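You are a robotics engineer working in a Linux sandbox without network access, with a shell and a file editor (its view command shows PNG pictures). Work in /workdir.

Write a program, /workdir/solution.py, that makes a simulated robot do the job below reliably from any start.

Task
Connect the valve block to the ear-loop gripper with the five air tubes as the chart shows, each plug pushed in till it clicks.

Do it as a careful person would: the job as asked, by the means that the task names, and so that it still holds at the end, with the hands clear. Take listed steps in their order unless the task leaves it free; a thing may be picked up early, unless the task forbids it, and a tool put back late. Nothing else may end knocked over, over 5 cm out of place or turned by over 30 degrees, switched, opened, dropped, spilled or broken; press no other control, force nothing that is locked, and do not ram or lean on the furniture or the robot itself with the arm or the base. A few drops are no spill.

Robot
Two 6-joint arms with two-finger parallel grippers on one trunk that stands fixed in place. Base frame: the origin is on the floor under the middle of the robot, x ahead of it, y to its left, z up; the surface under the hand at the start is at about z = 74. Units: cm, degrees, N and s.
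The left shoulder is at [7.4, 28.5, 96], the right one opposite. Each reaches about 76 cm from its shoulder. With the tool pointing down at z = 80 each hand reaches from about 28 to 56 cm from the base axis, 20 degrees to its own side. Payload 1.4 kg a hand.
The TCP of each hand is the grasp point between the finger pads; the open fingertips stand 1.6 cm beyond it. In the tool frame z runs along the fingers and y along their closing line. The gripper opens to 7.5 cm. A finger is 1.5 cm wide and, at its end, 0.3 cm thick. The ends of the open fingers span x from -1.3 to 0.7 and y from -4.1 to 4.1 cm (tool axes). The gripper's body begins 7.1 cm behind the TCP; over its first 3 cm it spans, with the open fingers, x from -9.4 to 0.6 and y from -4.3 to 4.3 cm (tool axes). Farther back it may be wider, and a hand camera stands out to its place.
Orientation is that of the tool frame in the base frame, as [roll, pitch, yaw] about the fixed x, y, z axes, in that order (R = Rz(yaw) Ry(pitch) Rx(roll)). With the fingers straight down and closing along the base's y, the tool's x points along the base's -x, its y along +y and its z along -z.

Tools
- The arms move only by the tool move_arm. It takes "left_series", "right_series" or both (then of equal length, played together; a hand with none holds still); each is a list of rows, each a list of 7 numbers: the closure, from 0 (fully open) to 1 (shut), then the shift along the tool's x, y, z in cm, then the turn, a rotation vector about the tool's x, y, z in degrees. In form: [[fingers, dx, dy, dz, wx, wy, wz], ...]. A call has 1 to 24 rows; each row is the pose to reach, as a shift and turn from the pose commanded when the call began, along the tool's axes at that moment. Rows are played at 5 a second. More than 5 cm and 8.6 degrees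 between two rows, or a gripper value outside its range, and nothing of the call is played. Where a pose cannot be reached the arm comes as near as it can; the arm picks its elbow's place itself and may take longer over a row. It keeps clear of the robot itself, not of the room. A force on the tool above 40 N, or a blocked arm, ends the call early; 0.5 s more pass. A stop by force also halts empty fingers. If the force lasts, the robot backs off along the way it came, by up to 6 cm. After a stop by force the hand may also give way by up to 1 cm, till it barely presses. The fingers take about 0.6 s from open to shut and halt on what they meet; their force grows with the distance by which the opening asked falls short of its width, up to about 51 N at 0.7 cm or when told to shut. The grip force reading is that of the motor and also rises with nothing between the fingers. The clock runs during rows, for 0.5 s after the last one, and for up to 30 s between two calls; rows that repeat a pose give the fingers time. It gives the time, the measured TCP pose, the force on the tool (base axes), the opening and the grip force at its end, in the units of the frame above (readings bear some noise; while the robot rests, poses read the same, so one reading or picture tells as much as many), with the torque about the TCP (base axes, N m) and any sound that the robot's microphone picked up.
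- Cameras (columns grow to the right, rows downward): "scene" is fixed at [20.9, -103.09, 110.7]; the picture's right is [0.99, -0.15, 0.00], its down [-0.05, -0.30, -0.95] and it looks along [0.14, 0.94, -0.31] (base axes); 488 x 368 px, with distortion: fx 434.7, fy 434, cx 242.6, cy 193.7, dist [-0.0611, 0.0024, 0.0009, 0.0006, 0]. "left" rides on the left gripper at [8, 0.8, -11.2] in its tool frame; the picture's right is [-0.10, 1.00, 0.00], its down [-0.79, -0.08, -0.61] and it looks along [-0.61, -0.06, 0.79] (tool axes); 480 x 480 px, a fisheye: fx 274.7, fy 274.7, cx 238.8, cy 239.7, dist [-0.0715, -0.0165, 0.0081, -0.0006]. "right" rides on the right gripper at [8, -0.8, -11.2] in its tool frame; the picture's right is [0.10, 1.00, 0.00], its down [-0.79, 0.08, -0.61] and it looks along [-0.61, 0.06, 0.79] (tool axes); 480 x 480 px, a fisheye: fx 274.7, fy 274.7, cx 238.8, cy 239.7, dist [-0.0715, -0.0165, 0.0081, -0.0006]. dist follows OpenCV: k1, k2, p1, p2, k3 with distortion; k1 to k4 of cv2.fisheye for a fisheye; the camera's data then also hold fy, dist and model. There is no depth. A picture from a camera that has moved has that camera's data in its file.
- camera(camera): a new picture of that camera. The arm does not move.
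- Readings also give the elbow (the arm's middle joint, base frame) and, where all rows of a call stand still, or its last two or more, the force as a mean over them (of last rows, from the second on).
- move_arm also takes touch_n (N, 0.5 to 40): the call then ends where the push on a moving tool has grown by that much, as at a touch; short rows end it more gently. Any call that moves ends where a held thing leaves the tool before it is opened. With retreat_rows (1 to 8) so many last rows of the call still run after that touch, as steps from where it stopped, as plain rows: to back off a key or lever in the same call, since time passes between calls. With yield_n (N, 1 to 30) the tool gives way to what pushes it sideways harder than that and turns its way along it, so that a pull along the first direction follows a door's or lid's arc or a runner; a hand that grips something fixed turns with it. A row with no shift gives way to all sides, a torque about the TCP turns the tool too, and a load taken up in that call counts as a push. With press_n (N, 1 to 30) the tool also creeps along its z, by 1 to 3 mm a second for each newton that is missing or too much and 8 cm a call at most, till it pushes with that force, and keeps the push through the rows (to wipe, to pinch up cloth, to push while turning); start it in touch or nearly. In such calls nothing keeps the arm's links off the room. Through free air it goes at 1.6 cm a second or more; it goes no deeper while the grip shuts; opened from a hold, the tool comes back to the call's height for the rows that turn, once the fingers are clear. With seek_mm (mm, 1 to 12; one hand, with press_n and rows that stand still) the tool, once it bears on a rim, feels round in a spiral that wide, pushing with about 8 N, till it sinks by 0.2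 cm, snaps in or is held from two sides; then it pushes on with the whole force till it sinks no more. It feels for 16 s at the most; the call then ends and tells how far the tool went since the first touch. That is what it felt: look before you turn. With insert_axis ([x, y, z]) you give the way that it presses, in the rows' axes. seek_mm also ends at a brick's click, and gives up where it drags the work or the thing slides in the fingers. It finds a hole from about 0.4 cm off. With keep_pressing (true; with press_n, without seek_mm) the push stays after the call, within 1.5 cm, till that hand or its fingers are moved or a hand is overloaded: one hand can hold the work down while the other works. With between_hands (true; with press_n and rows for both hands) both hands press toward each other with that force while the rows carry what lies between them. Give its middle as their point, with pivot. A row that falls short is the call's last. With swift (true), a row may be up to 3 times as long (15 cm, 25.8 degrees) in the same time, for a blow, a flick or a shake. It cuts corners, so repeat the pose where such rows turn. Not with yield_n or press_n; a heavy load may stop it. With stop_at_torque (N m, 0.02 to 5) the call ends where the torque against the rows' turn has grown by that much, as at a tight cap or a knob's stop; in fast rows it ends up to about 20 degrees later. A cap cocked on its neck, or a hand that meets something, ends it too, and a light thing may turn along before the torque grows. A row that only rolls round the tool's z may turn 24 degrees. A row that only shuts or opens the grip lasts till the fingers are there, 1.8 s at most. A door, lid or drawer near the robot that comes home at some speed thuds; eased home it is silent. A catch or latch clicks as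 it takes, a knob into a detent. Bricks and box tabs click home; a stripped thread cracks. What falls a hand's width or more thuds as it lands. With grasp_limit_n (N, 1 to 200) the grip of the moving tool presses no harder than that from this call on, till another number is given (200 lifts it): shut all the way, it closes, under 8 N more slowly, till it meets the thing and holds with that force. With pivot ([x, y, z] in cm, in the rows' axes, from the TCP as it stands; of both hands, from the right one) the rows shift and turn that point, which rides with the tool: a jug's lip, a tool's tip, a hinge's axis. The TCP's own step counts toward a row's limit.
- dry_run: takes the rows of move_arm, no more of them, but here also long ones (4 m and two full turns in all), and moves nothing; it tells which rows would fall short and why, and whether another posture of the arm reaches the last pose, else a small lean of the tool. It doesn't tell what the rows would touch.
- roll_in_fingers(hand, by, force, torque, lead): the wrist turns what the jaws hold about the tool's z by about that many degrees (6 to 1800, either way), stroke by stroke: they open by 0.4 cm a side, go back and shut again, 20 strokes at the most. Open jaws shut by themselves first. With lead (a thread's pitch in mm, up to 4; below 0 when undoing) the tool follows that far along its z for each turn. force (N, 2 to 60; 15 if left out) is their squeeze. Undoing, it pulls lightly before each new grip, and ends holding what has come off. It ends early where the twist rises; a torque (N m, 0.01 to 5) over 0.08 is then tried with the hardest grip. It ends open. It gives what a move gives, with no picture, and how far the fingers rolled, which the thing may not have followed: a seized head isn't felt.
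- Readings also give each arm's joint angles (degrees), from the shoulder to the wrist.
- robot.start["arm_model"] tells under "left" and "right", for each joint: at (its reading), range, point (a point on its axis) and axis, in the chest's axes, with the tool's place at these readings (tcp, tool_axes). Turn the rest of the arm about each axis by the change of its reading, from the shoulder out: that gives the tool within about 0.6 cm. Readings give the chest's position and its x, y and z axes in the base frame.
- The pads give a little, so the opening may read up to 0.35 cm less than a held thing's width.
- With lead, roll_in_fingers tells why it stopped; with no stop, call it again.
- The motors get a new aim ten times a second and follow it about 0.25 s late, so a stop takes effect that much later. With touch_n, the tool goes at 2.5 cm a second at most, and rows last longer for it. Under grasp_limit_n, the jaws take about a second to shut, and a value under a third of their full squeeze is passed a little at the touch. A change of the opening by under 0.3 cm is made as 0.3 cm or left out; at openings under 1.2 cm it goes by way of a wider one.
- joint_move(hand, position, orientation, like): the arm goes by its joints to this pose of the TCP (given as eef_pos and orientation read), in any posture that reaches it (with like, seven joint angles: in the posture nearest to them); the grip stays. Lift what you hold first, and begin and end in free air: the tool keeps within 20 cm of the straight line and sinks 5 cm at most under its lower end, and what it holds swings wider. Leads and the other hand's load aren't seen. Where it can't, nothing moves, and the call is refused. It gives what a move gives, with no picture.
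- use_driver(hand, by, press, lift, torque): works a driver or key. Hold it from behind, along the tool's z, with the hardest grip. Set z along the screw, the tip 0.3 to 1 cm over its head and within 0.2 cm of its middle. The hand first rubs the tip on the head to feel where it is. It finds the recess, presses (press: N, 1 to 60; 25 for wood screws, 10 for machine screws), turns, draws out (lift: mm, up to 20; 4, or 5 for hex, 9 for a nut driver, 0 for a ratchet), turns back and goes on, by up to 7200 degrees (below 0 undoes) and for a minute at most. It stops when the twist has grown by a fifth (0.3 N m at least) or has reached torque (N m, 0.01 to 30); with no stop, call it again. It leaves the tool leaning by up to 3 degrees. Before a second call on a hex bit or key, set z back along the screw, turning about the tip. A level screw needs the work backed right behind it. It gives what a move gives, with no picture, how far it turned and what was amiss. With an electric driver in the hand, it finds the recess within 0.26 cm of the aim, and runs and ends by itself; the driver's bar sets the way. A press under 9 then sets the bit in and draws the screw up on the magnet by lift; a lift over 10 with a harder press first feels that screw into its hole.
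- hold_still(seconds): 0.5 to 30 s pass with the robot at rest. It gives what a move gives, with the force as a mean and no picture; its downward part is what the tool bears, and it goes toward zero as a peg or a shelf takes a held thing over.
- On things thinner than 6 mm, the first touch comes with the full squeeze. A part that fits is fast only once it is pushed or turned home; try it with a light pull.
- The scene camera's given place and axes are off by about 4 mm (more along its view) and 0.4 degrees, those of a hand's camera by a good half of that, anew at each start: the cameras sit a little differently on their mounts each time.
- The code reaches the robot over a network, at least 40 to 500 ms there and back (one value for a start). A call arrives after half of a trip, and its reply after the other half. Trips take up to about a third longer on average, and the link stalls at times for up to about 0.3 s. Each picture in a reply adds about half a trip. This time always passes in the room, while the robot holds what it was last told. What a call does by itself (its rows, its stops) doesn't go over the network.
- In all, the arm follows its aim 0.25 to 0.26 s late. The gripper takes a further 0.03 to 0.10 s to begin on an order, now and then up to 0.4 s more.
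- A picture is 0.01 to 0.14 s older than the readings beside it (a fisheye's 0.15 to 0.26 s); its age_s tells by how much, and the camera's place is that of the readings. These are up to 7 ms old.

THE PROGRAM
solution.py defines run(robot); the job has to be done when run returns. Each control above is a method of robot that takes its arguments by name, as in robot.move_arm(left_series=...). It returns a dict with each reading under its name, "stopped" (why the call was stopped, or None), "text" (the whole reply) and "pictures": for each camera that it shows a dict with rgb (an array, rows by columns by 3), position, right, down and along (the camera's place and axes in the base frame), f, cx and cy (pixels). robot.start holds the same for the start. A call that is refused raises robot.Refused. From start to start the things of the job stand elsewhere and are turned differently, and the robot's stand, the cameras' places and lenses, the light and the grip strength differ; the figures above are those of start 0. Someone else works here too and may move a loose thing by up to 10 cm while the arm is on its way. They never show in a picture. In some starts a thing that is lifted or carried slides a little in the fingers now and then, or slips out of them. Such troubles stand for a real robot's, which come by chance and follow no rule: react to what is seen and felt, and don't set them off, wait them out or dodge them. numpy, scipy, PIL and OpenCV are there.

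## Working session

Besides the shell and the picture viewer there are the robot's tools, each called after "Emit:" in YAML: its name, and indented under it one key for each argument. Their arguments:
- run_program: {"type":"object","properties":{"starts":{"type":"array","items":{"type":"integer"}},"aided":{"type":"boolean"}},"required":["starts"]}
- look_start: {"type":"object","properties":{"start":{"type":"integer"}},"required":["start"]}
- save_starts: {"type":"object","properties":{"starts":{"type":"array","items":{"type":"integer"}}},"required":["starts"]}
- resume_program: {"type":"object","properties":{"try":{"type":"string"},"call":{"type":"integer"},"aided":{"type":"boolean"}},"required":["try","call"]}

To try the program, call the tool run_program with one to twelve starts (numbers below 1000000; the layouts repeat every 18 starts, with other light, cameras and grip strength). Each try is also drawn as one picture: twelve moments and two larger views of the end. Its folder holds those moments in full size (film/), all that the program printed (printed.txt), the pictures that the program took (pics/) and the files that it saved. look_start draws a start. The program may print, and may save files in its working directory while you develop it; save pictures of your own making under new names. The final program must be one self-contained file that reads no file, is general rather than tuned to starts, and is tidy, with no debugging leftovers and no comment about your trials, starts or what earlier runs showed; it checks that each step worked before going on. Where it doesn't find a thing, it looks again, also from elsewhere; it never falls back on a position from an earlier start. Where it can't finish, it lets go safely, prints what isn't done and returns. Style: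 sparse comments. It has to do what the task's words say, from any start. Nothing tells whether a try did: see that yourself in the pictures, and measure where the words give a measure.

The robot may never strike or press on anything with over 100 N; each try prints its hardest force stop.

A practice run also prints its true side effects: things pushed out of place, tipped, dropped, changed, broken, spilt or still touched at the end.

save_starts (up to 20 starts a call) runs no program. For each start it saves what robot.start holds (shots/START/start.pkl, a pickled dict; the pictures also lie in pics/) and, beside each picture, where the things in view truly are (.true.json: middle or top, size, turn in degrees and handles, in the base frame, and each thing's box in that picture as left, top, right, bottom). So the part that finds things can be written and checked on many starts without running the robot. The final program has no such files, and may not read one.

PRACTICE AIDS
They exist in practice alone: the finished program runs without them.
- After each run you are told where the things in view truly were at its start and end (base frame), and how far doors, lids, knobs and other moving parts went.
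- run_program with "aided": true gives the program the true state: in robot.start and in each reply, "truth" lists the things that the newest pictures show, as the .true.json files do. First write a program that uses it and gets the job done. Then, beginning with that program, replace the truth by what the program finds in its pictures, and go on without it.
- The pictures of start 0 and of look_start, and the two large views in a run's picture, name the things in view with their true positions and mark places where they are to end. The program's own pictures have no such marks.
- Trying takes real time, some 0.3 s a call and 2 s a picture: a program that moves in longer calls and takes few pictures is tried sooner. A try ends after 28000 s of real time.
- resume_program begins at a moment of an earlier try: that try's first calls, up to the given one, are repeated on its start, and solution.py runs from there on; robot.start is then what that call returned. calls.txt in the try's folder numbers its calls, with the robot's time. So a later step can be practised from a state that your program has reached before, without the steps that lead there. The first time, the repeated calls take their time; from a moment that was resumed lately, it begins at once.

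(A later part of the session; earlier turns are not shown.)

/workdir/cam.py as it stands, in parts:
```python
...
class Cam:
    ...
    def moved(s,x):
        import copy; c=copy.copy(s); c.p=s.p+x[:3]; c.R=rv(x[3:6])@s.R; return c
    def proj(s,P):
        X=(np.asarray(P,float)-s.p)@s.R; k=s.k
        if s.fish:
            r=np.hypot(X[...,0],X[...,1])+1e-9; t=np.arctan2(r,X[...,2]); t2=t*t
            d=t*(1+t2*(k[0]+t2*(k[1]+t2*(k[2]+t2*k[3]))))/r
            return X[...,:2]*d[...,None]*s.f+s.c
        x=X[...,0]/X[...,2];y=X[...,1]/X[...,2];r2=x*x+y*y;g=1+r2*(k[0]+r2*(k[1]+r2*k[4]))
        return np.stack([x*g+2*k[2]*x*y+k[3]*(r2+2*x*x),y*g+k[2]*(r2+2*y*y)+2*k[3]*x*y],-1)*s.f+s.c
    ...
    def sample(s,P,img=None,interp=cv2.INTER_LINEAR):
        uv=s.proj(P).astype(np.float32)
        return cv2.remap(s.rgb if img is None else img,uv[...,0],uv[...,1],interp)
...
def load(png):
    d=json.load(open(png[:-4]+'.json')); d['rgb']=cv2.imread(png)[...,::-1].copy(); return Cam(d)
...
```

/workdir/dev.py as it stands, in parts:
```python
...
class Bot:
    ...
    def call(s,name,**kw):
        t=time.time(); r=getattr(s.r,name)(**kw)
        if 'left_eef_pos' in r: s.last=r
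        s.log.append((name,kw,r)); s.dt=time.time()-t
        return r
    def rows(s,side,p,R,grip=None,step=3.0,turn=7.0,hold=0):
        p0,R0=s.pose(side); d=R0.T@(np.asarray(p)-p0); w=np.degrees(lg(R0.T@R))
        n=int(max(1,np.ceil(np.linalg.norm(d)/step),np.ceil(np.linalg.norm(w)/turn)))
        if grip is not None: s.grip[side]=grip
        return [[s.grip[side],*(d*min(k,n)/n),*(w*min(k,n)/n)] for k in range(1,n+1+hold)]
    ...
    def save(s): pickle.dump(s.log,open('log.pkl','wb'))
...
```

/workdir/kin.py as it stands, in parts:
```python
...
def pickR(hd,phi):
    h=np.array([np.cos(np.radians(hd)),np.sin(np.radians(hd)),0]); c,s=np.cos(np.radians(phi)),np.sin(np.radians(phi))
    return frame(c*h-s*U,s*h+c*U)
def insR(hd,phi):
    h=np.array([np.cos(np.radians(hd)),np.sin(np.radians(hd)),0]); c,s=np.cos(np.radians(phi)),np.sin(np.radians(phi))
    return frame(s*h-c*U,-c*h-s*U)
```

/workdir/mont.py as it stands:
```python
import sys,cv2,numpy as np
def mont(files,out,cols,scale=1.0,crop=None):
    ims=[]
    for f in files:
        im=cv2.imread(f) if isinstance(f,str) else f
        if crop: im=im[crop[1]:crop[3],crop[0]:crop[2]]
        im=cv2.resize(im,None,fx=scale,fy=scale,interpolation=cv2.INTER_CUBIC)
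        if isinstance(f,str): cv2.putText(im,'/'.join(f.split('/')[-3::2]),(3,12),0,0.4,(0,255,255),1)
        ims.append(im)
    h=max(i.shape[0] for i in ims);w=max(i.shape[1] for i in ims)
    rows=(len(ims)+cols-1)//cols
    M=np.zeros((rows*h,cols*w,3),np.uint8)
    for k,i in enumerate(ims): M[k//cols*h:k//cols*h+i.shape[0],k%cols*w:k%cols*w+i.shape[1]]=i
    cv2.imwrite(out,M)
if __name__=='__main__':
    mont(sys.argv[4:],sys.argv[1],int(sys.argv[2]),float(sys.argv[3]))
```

View /workdir/v/a.png

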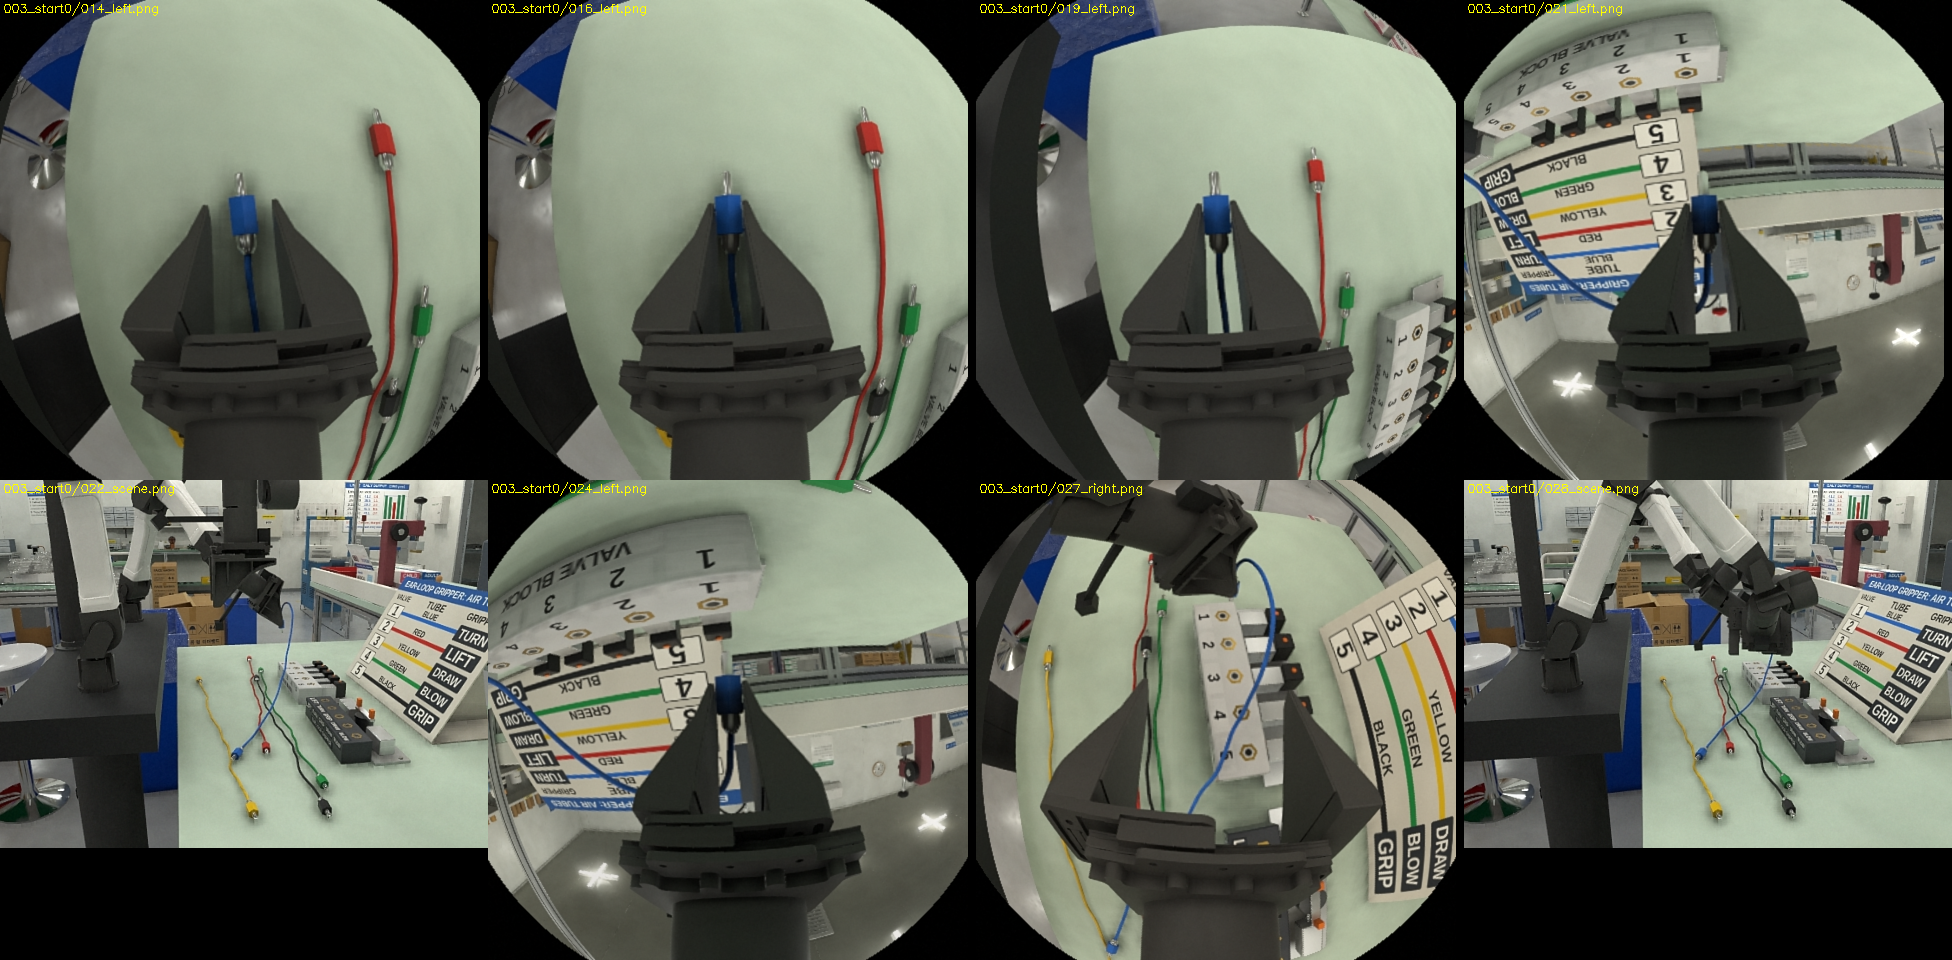

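```bash
cd /workdir; python3 - <<'E'
from cam import *
from mont import mont
R='runs/003_start0/pics/'
ims=[cv2.imread(R+n+'_left.png')[160:270,195:285] for n in ('014','016','019','021','024')]
ims.append(cv2.imread(R+'027_right.png')[30:140,200:290])
mont(ims,'v/a.png',6,3.5)
E
```

```text
(no output)
```

View /workdir/v/a.png

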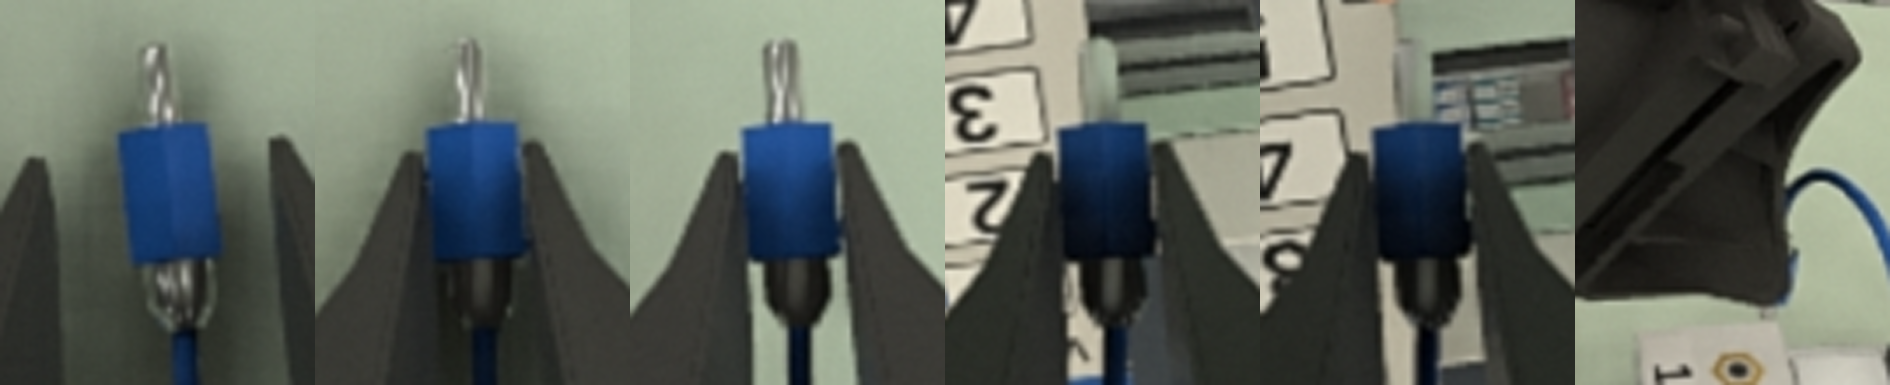

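```bash
cd /workdir; cat >> dev.py <<'E'
    def both(s,tl,tr,grip=None):
        a=s.rows('left',*tl,grip); b=s.rows('right',*tr,grip); n=max(len(a),len(b))
        a+=a[-1:]*(n-len(a)); b+=b[-1:]*(n-len(b))
        return s.call('move_arm',left_series=[[float(v) for v in x] for x in a],right_series=[[float(v) for v in x] for x in b])
E
cat > solution.py <<'E'
import sys; sys.path.insert(0,'/workdir')
from dev import *
from cam import *
import io,contextlib
def run(robot):
    b=Bot(robot)
    def pics(): b.call('camera',camera='left'); b.call('camera',camera='right')
    try:
        b.both(([32,18,100],insR(0,0)),([32,-36,100],insR(0,0)),1.0); pics()
        b.both(([38,3,93],insR(0,20)),([38,-24,93],insR(0,20)),1.0); pics()
        b.both(([46,3,88],insR(0,35)),([46,-24,88],insR(0,35)),1.0); pics()
        b.both(([47,7,87],insR(0,55)),([47,-20,87],insR(0,55)),1.0); pics()
        b.both(([48,-1,85],insR(0,55)),([48,-28,85],insR(0,55)),1.0); pics()
        b.both(([38,15,92],insR(0,0)),([38,-30,92],insR(0,0)),0.55)
        b.both(([36,24,84],pickR(90,55)),([36,-36,84],pickR(-90,55)),0.55); pics()
    finally: b.save()
E
```

```text
(no output)
```

Emit:
run_program:
  starts: [0,1,2,3,4,5,6,7,8,9,10,11]

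```text
start 0: the program ran to its end; ended at 17 s after 19 calls; force stops 0; side effects: none; picture: runs/004_start0/film.png
truly, at the start (base frame, cm): blue air tube middle [29.8, -10.8, 74.3]; blue plug middle [31.1, 17.9, 74.7], turned -3.0 degrees; blue plug middle [28.6, -39.6, 74.7], turned -4.0 degrees; red air tube middle [37.6, -7.2, 74.3]; red plug middle [40.7, 21.5, 74.7], turned -6.0 degrees; red plug middle [34.6, -35.8, 74.7], turned -6.0 degrees; yellow air tube middle [26.9, -24.8, 74.3]; yellow plug middle [24.7, 4.0, 74.7], turned 5.0 degrees; yellow plug middle [29.2, -53.5, 74.7], turned 4.0 degrees; green air tube middle [40.7, -19.3, 74.3]; green plug middle [42.1, 9.4, 74.7], turned -7.0 degrees; green plug middle [41.0, -48.1, 74.7], turned 1.0 degrees; black air tube middle [39.1, -25.6, 74.3]; black plug middle [39.7, 3.2, 74.7], turned -4.0 degrees; black plug middle [39.3, -54.4, 74.7], turned 0.0 degrees
truly, at the end (base frame, cm): blue air tube middle [29.8, -10.8, 74.3]; blue plug middle [28.6, -39.6, 74.7], turned -4.0 degrees; red air tube middle [37.6, -7.2, 74.3]; red plug middle [34.6, -35.8, 74.7], turned -6.0 degrees; yellow air tube middle [26.9, -24.8, 74.3]; yellow plug middle [24.7, 4.0, 74.7], turned 5.0 degrees; yellow plug middle [29.2, -53.5, 74.7], turned 4.0 degrees; green air tube middle [40.7, -19.3, 74.3]; green plug middle [41.0, -48.1, 74.7], turned 1.0 degrees; black air tube middle [39.1, -25.6, 74.3]; black plug middle [39.3, -54.4, 74.7], turned 0.0 degrees; tube chart middle [74.5, -16.9, 87.3], turned -89.0 degrees

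start 1: the program ran to its end; ended at 14 s after 19 calls; force stops 0; side effects: none; picture: runs/004_start1/film.png
truly, at the start (base frame, cm): blue air tube middle [24.0, -15.1, 74.3]; blue plug middle [23.8, 13.7, 74.7], turned 0.0 degrees; blue plug middle [24.2, -43.9, 74.7], turned 0.0 degrees; red air tube middle [31.8, -13.1, 74.4]; red plug middle [32.1, 15.6, 74.7], turned 0.0 degrees; red plug middle [28.7, -41.6, 74.7], turned -17.0 degrees; yellow air tube middle [26.8, -4.8, 74.3]; yellow plug middle [24.1, 23.9, 74.7], turned 5.0 degrees; yellow plug middle [29.5, -33.5, 74.7], turned 5.0 degrees; green air tube middle [36.8, -5.7, 74.3]; green plug middle [39.4, 23.0, 74.7], turned -5.0 degrees; green plug middle [34.2, -34.4, 74.7], turned -5.0 degrees; black air tube middle [30.2, -20.3, 74.3]; black plug middle [28.9, 8.3, 74.7], turned 5.0 degrees; black plug middle [33.2, -48.8, 74.7], turned 4.0 degrees; tube chart middle [67.8, -6.3, 87.3], turned -94.0 degrees
truly, at the end (base frame, cm): blue air tube middle [24.0, -15.1, 74.3]; blue plug middle [23.8, 13.7, 74.7], turned 0.0 degrees; blue plug middle [24.2, -43.9, 74.7], turned 0.0 degrees; red air tube middle [31.8, -13.1, 74.4]; red plug middle [32.1, 15.6, 74.7], turned 0.0 degrees; red plug middle [28.7, -41.6, 74.7], turned -17.0 degrees; yellow air tube middle [26.8, -4.8, 74.3]; yellow plug middle [24.1, 23.9, 74.7], turned 5.0 degrees; yellow plug middle [29.5, -33.5, 74.7], turned 5.0 degrees; green air tube middle [36.8, -5.7, 74.3]; green plug middle [39.4, 23.0, 74.7], turned -5.0 degrees; green plug middle [34.2, -34.4, 74.7], turned -5.0 degrees; black air tube middle [30.2, -20.3, 74.3]; black plug middle [28.9, 8.3, 74.7], turned 5.0 degrees; black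 plug middle [33.2, -48.8, 74.7], turned 4.0 degrees; tube chart middle [67.8, -6.3, 87.3], turned -94.0 degrees

start 2: the program ran to its end; ended at 19 s after 19 calls; force stops 0; side effects: none; picture: runs/004_start2/film.png
truly, at the start (base frame, cm): blue air tube middle [34.8, -15.1, 74.3]; blue plug middle [33.5, 13.7, 74.7], turned 3.0 degrees; blue plug middle [36.1, -43.9, 74.7], turned 3.0 degrees; red air tube middle [42.9, 1.6, 74.3]; red plug middle [43.4, 30.4, 74.7], turned -2.0 degrees; red plug middle [42.1, -27.1, 74.7], turned -8.0 degrees; yellow air tube middle [31.5, -5.1, 74.3]; yellow plug middle [32.1, 23.7, 74.7], turned -1.0 degrees; yellow plug middle [30.9, -33.9, 74.7], turned -1.0 degrees; green air tube middle [45.8, -7.7, 74.3]; green plug middle [45.9, 21.1, 74.7], turned 0.0 degrees; green plug middle [45.7, -36.5, 74.7], turned 0.0 degrees; black air tube middle [40.3, -11.4, 74.3]; black plug middle [39.9, 17.4, 74.7], turned 1.0 degrees; black plug middle [41.0, -40.2, 74.7], turned 2.0 degrees
truly, at the end (base frame, cm): blue air tube middle [34.8, -15.1, 74.3]; blue plug middle [33.5, 13.7, 74.7], turned 3.0 degrees; blue plug middle [36.1, -43.9, 74.7], turned 3.0 degrees; red air tube middle [42.9, 1.6, 74.3]; red plug middle [43.4, 30.4, 74.7], turned -2.0 degrees; red plug middle [42.1, -27.1, 74.7], turned -8.0 degrees; yellow air tube middle [31.5, -5.1, 74.3]; yellow plug middle [30.9, -33.9, 74.7], turned -1.0 degrees; green air tube middle [45.8, -7.7, 74.3]; green plug middle [45.9, 21.1, 74.7], turned 0.0 degrees; green plug middle [45.7, -36.5, 74.7], turned 0.0 degrees; black air tube middle [40.3, -11.4, 74.3]; black plug middle [39.9, 17.4, 74.7], turned 1.0 degrees; black plug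 middle [41.0, -40.2, 74.7], turned 2.0 degrees

start 3: the program ran to its end; ended at 19 s after 19 calls; force stops 0; side effects: none; picture: runs/004_start3/film.png
truly, at the start (base frame, cm): blue air tube middle [34.3, -1.8, 74.3]; blue plug middle [34.1, 27.0, 74.7], turned 0.0 degrees; blue plug middle [34.6, -30.6, 74.7], turned 0.0 degrees; red air tube middle [41.8, -9.9, 74.3]; red plug middle [41.1, 18.9, 74.7], turned 4.0 degrees; red plug middle [41.5, -38.7, 74.7], turned -1.0 degrees; yellow air tube middle [29.3, -0.7, 74.3]; yellow plug middle [29.3, 28.1, 74.7], turned 0.0 degrees; yellow plug middle [29.2, -29.5, 74.7], turned 0.0 degrees; green air tube middle [43.5, -2.6, 74.3]; green plug middle [42.2, 26.2, 74.7], turned -2.0 degrees; green plug middle [44.4, -31.4, 74.7], turned 0.0 degrees; black air tube middle [41.0, 3.8, 74.3]; black plug middle [43.4, 32.5, 74.7], turned -3.0 degrees; black plug middle [38.6, -24.9, 74.7], turned -5.0 degrees
truly, at the end (base frame, cm): blue air tube middle [34.3, -1.8, 74.3]; blue plug middle [34.1, 27.0, 74.7], turned 0.0 degrees; blue plug middle [34.6, -30.6, 74.7], turned 0.0 degrees; red air tube middle [41.8, -9.9, 74.3]; red plug middle [41.1, 18.9, 74.7], turned 4.0 degrees; red plug middle [41.5, -38.7, 74.7], turned -1.0 degrees; yellow air tube middle [29.3, -0.7, 74.3]; yellow plug middle [29.3, 28.1, 74.7], turned 0.0 degrees; yellow plug middle [29.2, -29.5, 74.7], turned 0.0 degrees; green air tube middle [43.5, -2.6, 74.3]; green plug middle [42.2, 26.2, 74.7], turned -2.0 degrees; green plug middle [44.4, -31.4, 74.7], turned 0.0 degrees; black air tube middle [41.0, 3.8, 74.3]; black plug middle [43.4, 32.5, 74.7], turned -3.0 degrees; black plug middle [38.6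, -24.9, 74.7], turned -5.0 degrees

start 4: the program ran to its end; ended at 19 s after 19 calls; force stops 0; side effects: none; picture: runs/004_start4/film.png
truly, at the start (base frame, cm): blue air tube middle [29.8, -19.8, 74.3]; blue plug middle [28.1, 8.9, 74.7], turned 3.0 degrees; blue plug middle [31.6, -48.5, 74.7], turned 3.0 degrees; red air tube middle [34.9, -7.1, 74.3]; red plug middle [35.0, 21.7, 74.7], turned 0.0 degrees; red plug middle [34.7, -35.9, 74.7], turned 0.0 degrees; yellow air tube middle [24.3, -16.9, 74.3]; yellow plug middle [22.5, 11.8, 74.7], turned 3.0 degrees; yellow plug middle [26.0, -45.7, 74.7], turned 3.0 degrees; green air tube middle [43.0, -11.4, 74.3]; green plug middle [44.3, 17.3, 74.7], turned -2.0 degrees; green plug middle [41.8, -40.2, 74.7], turned -2.0 degrees; black air tube middle [32.1, -13.4, 74.3]; black plug middle [31.2, 15.4, 74.7], turned 2.0 degrees; black plug middle [33.0, -42.1, 74.7], turned 2.0 degrees; tube chart middle [73.2, -22.4, 87.3], turned -97.0 degrees
truly, at the end (base frame, cm): blue air tube middle [29.8, -19.8, 74.3]; blue plug middle [28.1, 8.9, 74.7], turned 3.0 degrees; blue plug middle [31.6, -48.5, 74.7], turned 3.0 degrees; red air tube middle [34.9, -7.1, 74.3]; red plug middle [35.0, 21.7, 74.7], turned 0.0 degrees; red plug middle [34.7, -35.9, 74.7], turned 0.0 degrees; yellow air tube middle [24.3, -16.9, 74.3]; yellow plug middle [22.5, 11.8, 74.7], turned 3.0 degrees; yellow plug middle [26.0, -45.7, 74.7], turned 3.0 degrees; green air tube middle [43.0, -11.4, 74.3]; green plug middle [44.3, 17.3, 74.7], turned -2.0 degrees; green plug middle [41.8, -40.2, 74.7], turned -2.0 degrees; black air tube middle [32.1, -13.4, 74.3]; black plug middle [31.2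, 15.4, 74.7], turned 2.0 degrees; black plug middle [33.0, -42.1, 74.7], turned 2.0 degrees; tube chart middle [73.2, -22.4, 87.3], turned -97.0 degrees

start 5: the program ran to its end; ended at 15 s after 19 calls; force stops 0; side effects: none; picture: runs/004_start5/film.png
truly, at the start (base frame, cm): blue air tube middle [30.0, 7.5, 74.3]; blue plug middle [32.6, 36.2, 74.7], turned -5.0 degrees; blue plug middle [27.4, -21.2, 74.7], turned -5.0 degrees; red air tube middle [36.7, -6.9, 74.3]; red plug middle [37.0, 21.9, 74.7], turned -1.0 degrees; red plug middle [36.4, -35.7, 74.7], turned -1.0 degrees; yellow air tube middle [25.5, -7.1, 74.3]; yellow plug middle [25.4, 21.6, 74.7], turned 0.0 degrees; yellow plug middle [25.6, -36.0, 74.7], turned 0.0 degrees; green air tube middle [43.1, -3.1, 74.3]; green plug middle [45.6, 25.6, 74.7], turned -4.0 degrees; green plug middle [40.8, -31.6, 74.7], turned 1.0 degrees; black air tube middle [42.4, 4.1, 74.4]; black plug middle [41.8, 32.9, 74.7], turned 0.0 degrees; black plug middle [43.3, -24.5, 74.7], turned 9.0 degrees
truly, at the end (base frame, cm): blue air tube middle [30.0, 7.5, 74.3]; blue plug middle [32.6, 36.2, 74.7], turned -5.0 degrees; blue plug middle [27.4, -21.2, 74.7], turned -5.0 degrees; red air tube middle [36.7, -6.9, 74.3]; red plug middle [37.0, 21.9, 74.7], turned -1.0 degrees; red plug middle [36.4, -35.7, 74.7], turned -1.0 degrees; yellow air tube middle [25.5, -7.1, 74.3]; yellow plug middle [25.4, 21.6, 74.7], turned 0.0 degrees; yellow plug middle [25.6, -36.0, 74.7], turned 0.0 degrees; green air tube middle [43.1, -3.1, 74.3]; green plug middle [45.6, 25.6, 74.7], turned -4.0 degrees; green plug middle [40.8, -31.6, 74.7], turned 1.0 degrees; black air tube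 middle [42.4, 4.1, 74.4]; black plug middle [41.8, 32.9, 74.7], turned 0.0 degrees; black plug middle [43.3, -24.5, 74.7], turned 9.0 degrees

start 6: the program ran to its end; ended at 25 s after 19 calls; force stops 0; side effects: none; picture: runs/004_start6/film.png
truly, at the start (base frame, cm): blue air tube middle [35.3, 4.1, 74.4]; blue plug middle [38.3, 32.0, 74.7], turned -17.0 degrees; blue plug middle [33.7, -24.1, 74.7], turned -7.0 degrees; red air tube middle [42.1, -3.0, 74.3]; red plug middle [42.1, 25.8, 74.7], turned 0.0 degrees; red plug middle [42.1, -31.8, 74.7], turned 0.0 degrees; yellow air tube middle [34.2, 10.2, 74.5]; yellow plug middle [36.1, 38.0, 74.7], turned -20.0 degrees; yellow plug middle [35.8, -18.0, 74.7], turned -7.0 degrees; green air tube middle [46.5, -1.8, 74.3]; green plug middle [46.0, 27.0, 74.7], turned 1.0 degrees; green plug middle [47.0, -30.6, 74.7], turned 1.0 degrees; black air tube middle [38.6, -11.1, 74.3]; black plug middle [38.4, 17.7, 74.7], turned 0.0 degrees; black plug middle [38.8, -39.9, 74.7], turned 0.0 degrees
truly, at the end (base frame, cm): blue air tube middle [35.3, 4.1, 74.4]; blue plug middle [38.3, 32.0, 74.7], turned -17.0 degrees; blue plug middle [33.7, -24.1, 74.7], turned -7.0 degrees; red air tube middle [42.1, -3.0, 74.3]; red plug middle [42.1, 25.8, 74.7], turned 0.0 degrees; red plug middle [42.1, -31.8, 74.7], turned 0.0 degrees; yellow air tube middle [34.2, 10.2, 74.5]; yellow plug middle [36.1, 38.0, 74.7], turned -20.0 degrees; yellow plug middle [35.8, -18.0, 74.7], turned -7.0 degrees; green air tube middle [46.5, -1.8, 74.3]; green plug middle [46.0, 27.0, 74.7], turned 1.0 degrees; green plug middle [47.0, -30.6, 74.7], turned 1.0 degrees; black air tube middle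 [38.6, -11.1, 74.3]; black plug middle [38.4, 17.7, 74.7], turned 0.0 degrees; black plug middle [38.8, -39.9, 74.7], turned 0.0 degrees; tube chart middle [77.7, 3.9, 87.3], turned -86.0 degrees

start 7: the program ran to its end; ended at 15 s after 19 calls; force stops 0; side effects: none; picture: runs/004_start7/film.png
truly, at the start (base frame, cm): blue air tube middle [32.0, -21.2, 74.3]; blue plug middle [29.8, 7.5, 74.7], turned 4.0 degrees; blue plug middle [33.9, -49.9, 74.7], turned 4.0 degrees; red air tube middle [44.2, -6.0, 74.4]; red plug middle [44.1, 22.7, 74.7], turned -2.0 degrees; red plug middle [42.8, -34.6, 74.7], turned -4.0 degrees; yellow air tube middle [24.4, -5.5, 74.3]; yellow plug middle [23.7, 23.3, 74.7], turned 1.0 degrees; yellow plug middle [25.0, -34.3, 74.7], turned 1.0 degrees; green air tube middle [42.2, -11.6, 74.3]; green plug middle [47.2, 16.3, 74.7], turned -14.0 degrees; green plug middle [40.7, -40.1, 74.7], turned -8.0 degrees; black air tube middle [36.0, -3.7, 74.3]; black plug middle [39.6, 24.9, 74.7], turned -7.0 degrees; black plug middle [30.6, -31.8, 74.7], turned -23.0 degrees; tube chart middle [71.2, -15.7, 87.3], turned -93.0 degrees
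truly, at the end (base frame, cm): blue air tube middle [32.0, -21.2, 74.3]; blue plug middle [29.8, 7.5, 74.7], turned 4.0 degrees; blue plug middle [33.9, -49.9, 74.7], turned 4.0 degrees; red air tube middle [44.2, -6.0, 74.4]; red plug middle [44.1, 22.7, 74.7], turned -2.0 degrees; red plug middle [42.8, -34.6, 74.7], turned -4.0 degrees; yellow air tube middle [24.4, -5.5, 74.3]; yellow plug middle [23.7, 23.3, 74.7], turned 1.0 degrees; yellow plug middle [25.0, -34.3, 74.7], turned 1.0 degrees; green air tube middle [42.2, -11.6, 74.3]; green plug middle [47.2, 16.3, 74.7], turned -14.0 degrees; green plug middle [40.7, -40.1, 74.7], turned -8.0 degrees; black air tube middle [36.0, -3.7, 74.3]; black plug middle [39.6, 24.9, 74.7], turned -7.0 degrees; black plug middle [30.6, -31.8, 74.7], turned -23.0 degrees; tube chart middle [71.2, -15.7, 87.3], turned -93.0 degrees

start 8: the program ran to its end; ended at 17 s after 19 calls; force stops 0; side effects: none; picture: runs/004_start8/film.png
truly, at the start (base frame, cm): blue air tube middle [31.5, 6.7, 74.3]; blue plug middle [31.1, 35.4, 74.7], turned 2.0 degrees; blue plug middle [30.1, -22.0, 74.7], turned -6.0 degrees; red air tube middle [45.9, -12.4, 74.4]; red plug middle [41.5, 15.9, 74.7], turned 1.0 degrees; red plug middle [51.4, -40.6, 74.7], turned 10.0 degrees; yellow air tube middle [27.4, -4.2, 74.3]; yellow plug middle [28.3, 24.6, 74.7], turned -2.0 degrees; yellow plug middle [26.6, -33.0, 74.7], turned -2.0 degrees; green air tube middle [44.2, -3.3, 74.3]; green plug middle [46.6, 25.1, 74.7], turned 3.0 degrees; green plug middle [41.6, -31.9, 74.7], turned -7.0 degrees; black air tube middle [36.1, -3.9, 74.3]; black plug middle [39.8, 24.7, 74.7], turned -7.0 degrees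; black plug middle [32.2, -32.5, 74.7], turned -9.0 degrees
truly, at the end (base frame, cm): blue air tube middle [31.5, 6.7, 74.3]; blue plug middle [31.1, 35.4, 74.7], turned 2.0 degrees; blue plug middle [30.1, -22.0, 74.7], turned -6.0 degrees; red air tube middle [45.9, -12.4, 74.4]; red plug middle [41.5, 15.9, 74.7], turned 1.0 degrees; red plug middle [51.4, -40.6, 74.7], turned 10.0 degrees; yellow air tube middle [27.4, -4.2, 74.3]; yellow plug middle [28.3, 24.6, 74.7], turned -2.0 degrees; yellow plug middle [26.6, -33.0, 74.7], turned -2.0 degrees; green air tube middle [44.2, -3.3, 74.3]; green plug middle [46.6, 25.1, 74.7], turned 3.0 degrees; green plug middle [41.6, -31.9, 74.7], turned -7.0 degrees; black air tube middle [36.1, -3.9, 74.3]; black plug middle [39.8, 24.7, 74.7], turned -7.0 degrees; black plug middle [32.2, -32.5, 74.7], turned -9.0 degrees

start 9: the program ran to its end; ended at 18 s after 19 calls; force stops 0; side effects: none; picture: runs/004_start9/film.png
truly, at the start (base frame, cm): blue air tube middle [25.6, -4.1, 74.3]; blue plug middle [28.5, 24.6, 74.7], turned -6.0 degrees; blue plug middle [22.7, -32.7, 74.7], turned -6.0 degrees; red air tube middle [32.4, -10.0, 74.3]; red plug middle [32.8, 18.8, 74.7], turned -1.0 degrees; red plug middle [32.1, -38.7, 74.7], turned -1.0 degrees; yellow air tube middle [19.3, -12.5, 74.3]; yellow plug middle [18.1, 16.3, 74.7], turned 2.0 degrees; yellow plug middle [20.4, -41.3, 74.7], turned 2.0 degrees; green air tube middle [37.6, -8.7, 74.3]; green plug middle [39.1, 20.0, 74.7], turned -3.0 degrees; green plug middle [36.1, -37.5, 74.7], turned -3.0 degrees; black air tube middle [33.6, -22.0, 74.3]; black plug middle [33.9, 6.8, 74.7], turned 0.0 degrees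; black plug middle [33.4, -50.8, 74.7], turned 0.0 degrees; tube chart middle [65.5, -11.6, 87.3], turned -92.0 degrees
truly, at the end (base frame, cm): blue air tube middle [25.6, -4.1, 74.3]; blue plug middle [28.5, 24.6, 74.7], turned -6.0 degrees; blue plug middle [22.7, -32.7, 74.7], turned -6.0 degrees; red air tube middle [32.4, -10.0, 74.3]; red plug middle [32.8, 18.8, 74.7], turned -1.0 degrees; red plug middle [32.1, -38.7, 74.7], turned -1.0 degrees; yellow air tube middle [19.3, -12.5, 74.3]; yellow plug middle [18.1, 16.3, 74.7], turned 2.0 degrees; yellow plug middle [20.4, -41.3, 74.7], turned 2.0 degrees; green air tube middle [37.6, -8.7, 74.3]; green plug middle [39.1, 20.0, 74.7], turned -3.0 degrees; green plug middle [36.1, -37.5, 74.7], turned -3.0 degrees; black air tube middle [33.6, -22.0, 74.3]; black plug middle [33.9, 6.8, 74.7], turned 0.0 degrees; black plug middle [33.4, -50.8, 74.7], turned 0.0 degrees; tube chart middle [65.5, -11.6, 87.3], turned -92.0 degrees

start 10: the program ran to its end; ended at 15 s after 19 calls; force stops 0; side effects: none; picture: runs/004_start10/film.png
truly, at the start (base frame, cm): blue air tube middle [29.5, -15.0, 74.3]; blue plug middle [29.0, 13.8, 74.7], turned 2.0 degrees; blue plug middle [28.8, -43.7, 74.7], turned 0.0 degrees; red air tube middle [39.6, -1.5, 74.3]; red plug middle [42.5, 27.1, 74.7], turned -6.0 degrees; red plug middle [36.7, -30.1, 74.7], turned -2.0 degrees; yellow air tube middle [27.6, -16.8, 74.5]; yellow plug middle [25.3, 11.9, 74.7], turned 0.0 degrees; yellow plug middle [31.7, -45.3, 74.7], turned -172.0 degrees; green air tube middle [34.9, 4.3, 74.3]; green plug middle [28.8, 32.3, 74.7], turned 11.0 degrees; green plug middle [39.9, -23.8,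 74.7], turned 9.0 degrees; black air tube middle [36.3, -4.4, 74.4]; black plug middle [38.3, 23.4, 74.7], turned 16.0 degrees; black plug middle [33.4, -32.6, 74.7], turned 7.0 degrees
truly, at the end (base frame, cm): blue air tube middle [29.5, -15.0, 74.3]; blue plug middle [28.8, -43.7, 74.7], turned 0.0 degrees; red air tube middle [39.6, -1.5, 74.3]; red plug middle [42.5, 27.1, 74.7], turned -6.0 degrees; red plug middle [36.7, -30.1, 74.7], turned -2.0 degrees; yellow air tube middle [27.6, -16.8, 74.5]; yellow plug middle [25.3, 11.9, 74.7], turned 0.0 degrees; yellow plug middle [31.7, -45.3, 74.7], turned -172.0 degrees; green air tube middle [34.9, 4.3, 74.3]; green plug middle [28.8, 32.3, 74.7], turned 11.0 degrees; black air tube middle [36.3, -4.4, 74.4]; black plug middle [38.3, 23.4, 74.7], turned 16.0 degrees; black plug middle [33.4, -32.6, 74.7], turned 7.0 degrees; tube chart middle [74.6, -16.3, 87.3], turned -84.0 degrees

start 11: the program ran to its end; ended at 18 s after 19 calls; force stops 0; side effects: none; picture: runs/004_start11/film.png
truly, at the start (base frame, cm): blue air tube middle [24.2, -6.8, 74.3]; blue plug middle [24.3, 22.0, 74.7], turned 0.0 degrees; blue plug middle [24.0, -35.6, 74.7], turned 0.0 degrees; red air tube middle [36.1, -17.7, 74.4]; red plug middle [33.8, 9.2, 74.7], turned -25.0 degrees; red plug middle [41.2, -45.2, 74.7], turned 4.0 degrees; yellow air tube middle [18.7, -0.6, 74.3]; yellow plug middle [17.8, 28.2, 74.7], turned 2.0 degrees; yellow plug middle [19.5, -29.4, 74.7], turned 2.0 degrees; green air tube middle [36.6, -1.3, 74.3]; green plug middle [36.6, 27.3, 74.7], turned -2.0 degrees; green plug middle [35.8, -29.4, 74.7], turned 12.0 degrees; black air tube middle [30.6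, -13.7, 74.3]; black plug middle [28.4, 15.0, 74.7], turned 4.0 degrees; black plug middle [32.7, -42.4, 74.7], turned 4.0 degrees; tube chart middle [66.1, 0.1, 87.3], turned -84.0 degrees
truly, at the end (base frame, cm): blue air tube middle [24.2, -6.8, 74.3]; blue plug middle [24.3, 22.0, 74.7], turned 0.0 degrees; blue plug middle [24.0, -35.6, 74.7], turned 0.0 degrees; red air tube middle [36.1, -17.7, 74.4]; red plug middle [33.8, 9.2, 74.7], turned -25.0 degrees; red plug middle [41.2, -45.2, 74.7], turned 4.0 degrees; yellow air tube middle [18.7, -0.6, 74.3]; yellow plug middle [17.8, 28.2, 74.7], turned 2.0 degrees; yellow plug middle [19.5, -29.4, 74.7], turned 2.0 degrees; green air tube middle [36.6, -1.3, 74.3]; green plug middle [36.6, 27.3, 74.7], turned -2.0 degrees; green plug middle [35.8, -29.4, 74.7], turned 12.0 degrees; black air tube middle [30.6, -13.7, 74.3]; black plug middle [28.4, 15.0, 74.7], turned 4.0 degrees; black plug middle [32.7, -42.4, 74.7], turned 4.0 degrees; tube chart middle [66.1, 0.1, 87.3], turned -84.0 degrees
```

```bash
cd /workdir; ls runs; python3 mont.py v/a.png 4 1 $(ls runs/*_start8/pics/*.png | grep -v /000_)
```

```text
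002_start0
003_start0
004_start0
004_start1
004_start10
004_start11
004_start2
004_start3
004_start4
004_start5
004_start6
004_start7
004_start8
004_start9
```

View /workdir/v/a.png

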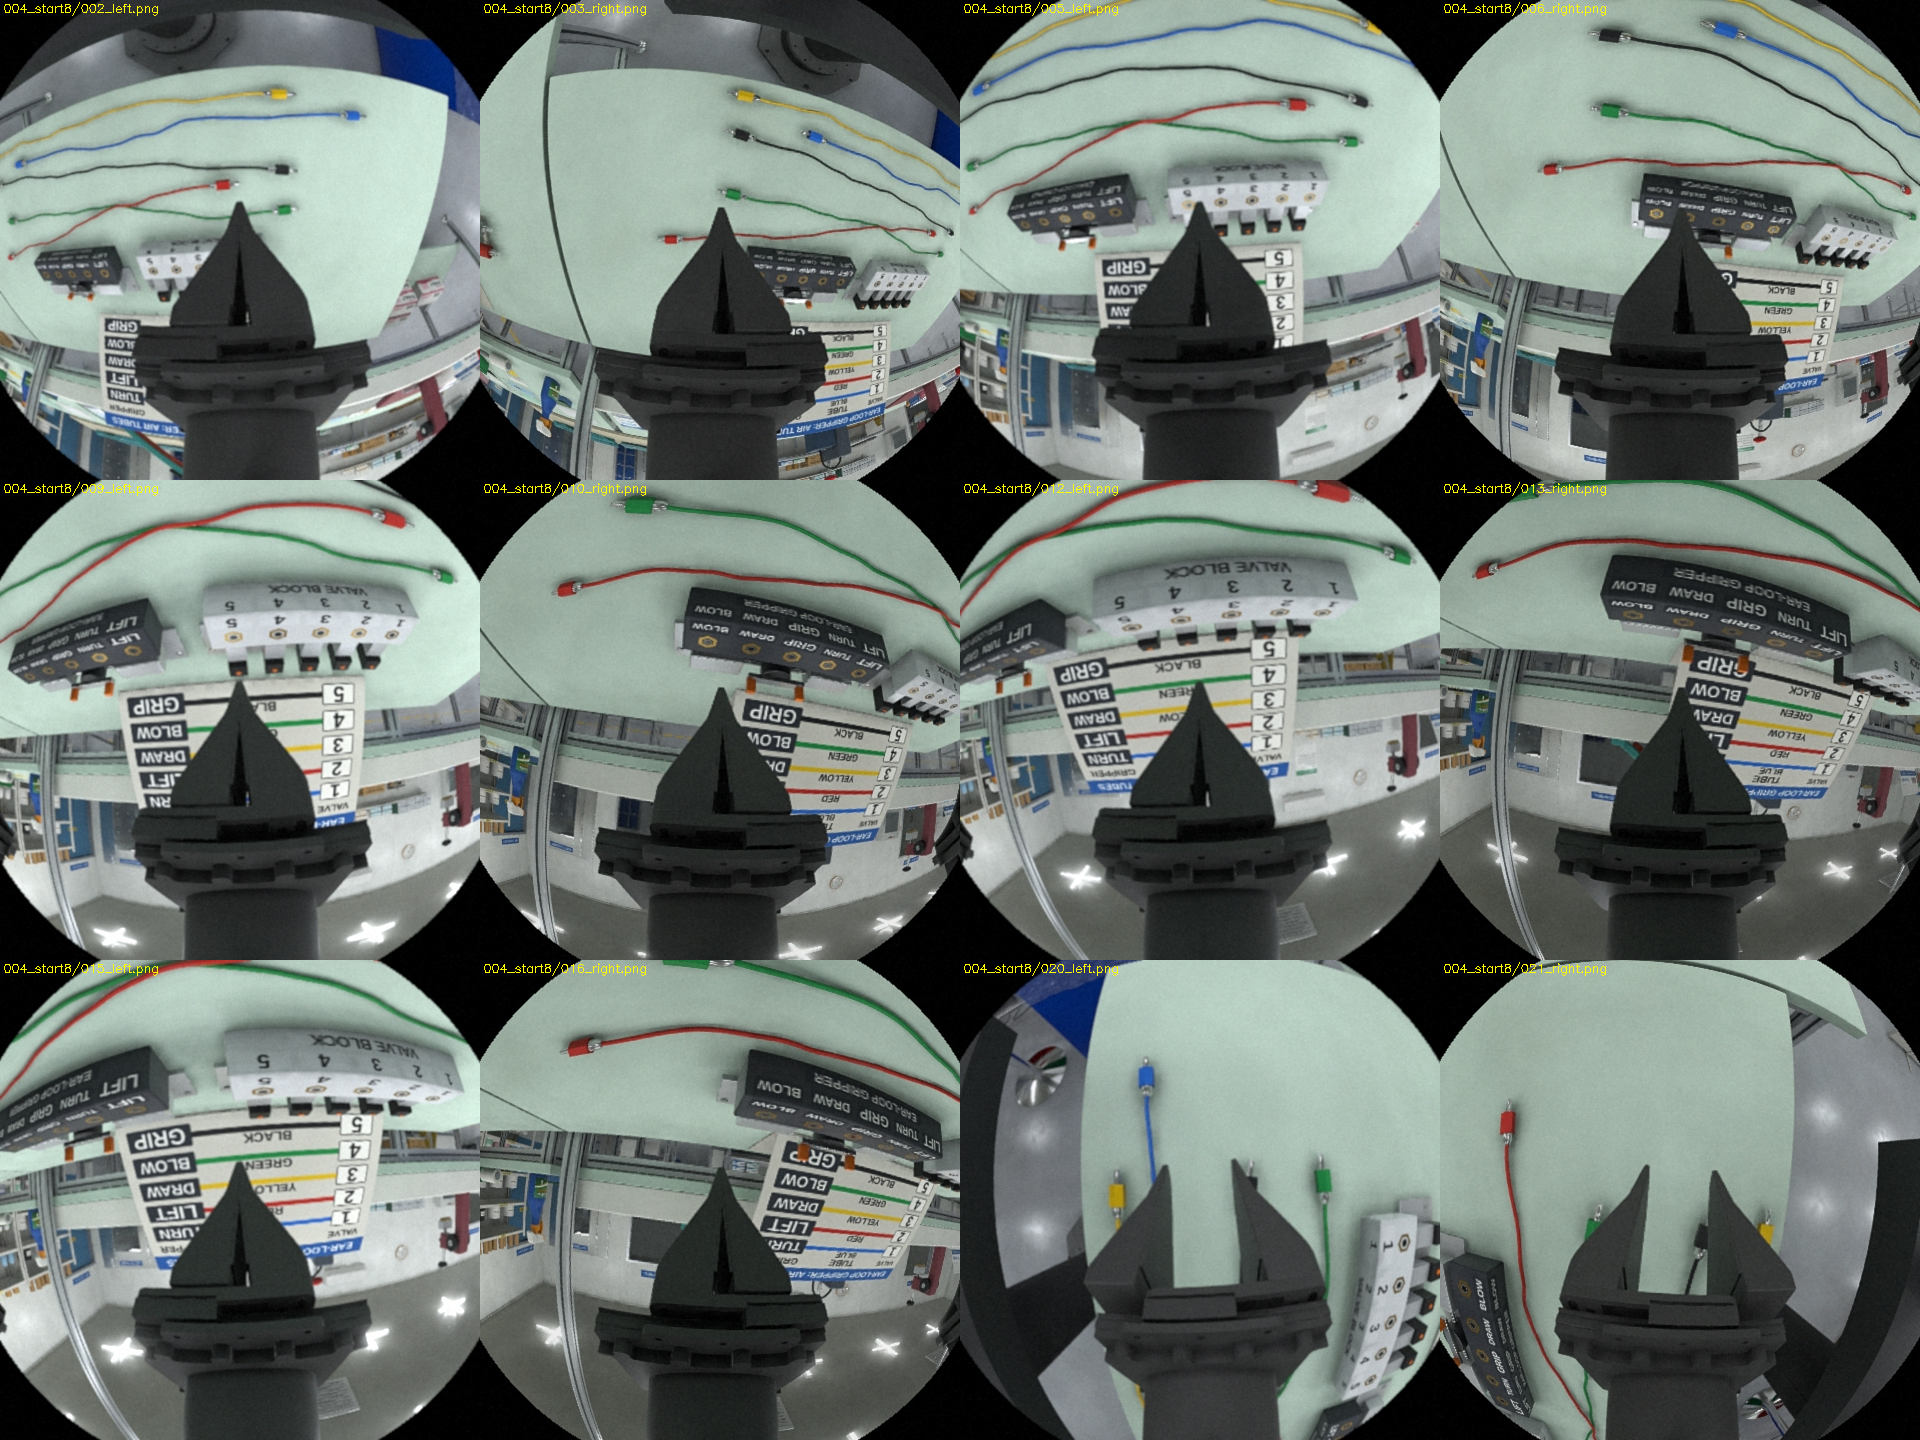

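```bash
cd /workdir; cat > blk0.py <<'E'
from cam import *
from scipy.optimize import least_squares
np.set_printoptions(precision=2,suppress=True,linewidth=200)
R='runs/002_start0/pics/'
D={'valve':('006_left',(0,960),[(440,1253),(340,1268),(250,1286),(176,1306),(114,1325),(497,1205),(497,1268),(486,1127),(50,1312),(78,1343),(62,1250)],(49.6,-4.7)),
'gripper':('009_right',(960,960),[(1412,1258),(1311,1256),(1218,1259),(1140,1265),(1076,1272),(1477,1219),(1466,1277),(1478,1145),(1017,1251),(1060,1287),(1037,1187)],(49.5,-31.7))}
out=[];T={}
for k,(n,o,pts,c0) in D.items():
    c=load(R+n+'.png'); u=(np.array(pts)-o+0.5)/2-0.5; O=np.array([*c0,78])
    def P(g):
        df,db,L,H=g
        return np.array([[0,4.2*(2-i),0] for i in range(5)]+[[-df,L,0],[db,L,0],[-df,L,-H],[-df,-L,0],[db,-L,0],[-df,-L,-H]])
    r=least_squares(lambda x:(c.moved(x[:6]).proj(P(x[6:])+O)-u).ravel(),[0]*6+[3.5,1.8,10.5,4])
    print(k,r.x,np.abs(r.fun).mean()); c=c.moved(r.x[:6]); df=r.x[6]
    Y,V=np.meshgrid(np.arange(11.5,-11.5,-.05),np.arange(2.5,-df,-.05)); top=c.sample(np.stack([V,Y,0*Y],-1)+O,interp=cv2.INTER_CUBIC)
    Y,V=np.meshgrid(np.arange(11.5,-11.5,-.05),np.arange(0,-5,-.05)); fr=c.sample(np.stack([0*Y-df,Y,V],-1)+O,interp=cv2.INTER_CUBIC)
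    out.append(np.vstack([top,fr])); T[k]=(c,O,df)
h=min(len(o) for o in out)
save('v/a.png',cv2.resize(np.hstack([o[:h] for o in out]),None,fx=2,fy=2))
pickle.dump(T,open('blk0.pkl','wb'))
E
python3 blk0.py
```

```text
valve [ 1.35 -1.58  2.83  0.07  0.12  0.08  3.19  0.96 10.96  4.11] 1.3164654891905188
gripper [ 0.82  0.18  0.77  0.01  0.04 -0.03  3.4   1.45 10.67  3.64] 0.24909773789813336
```

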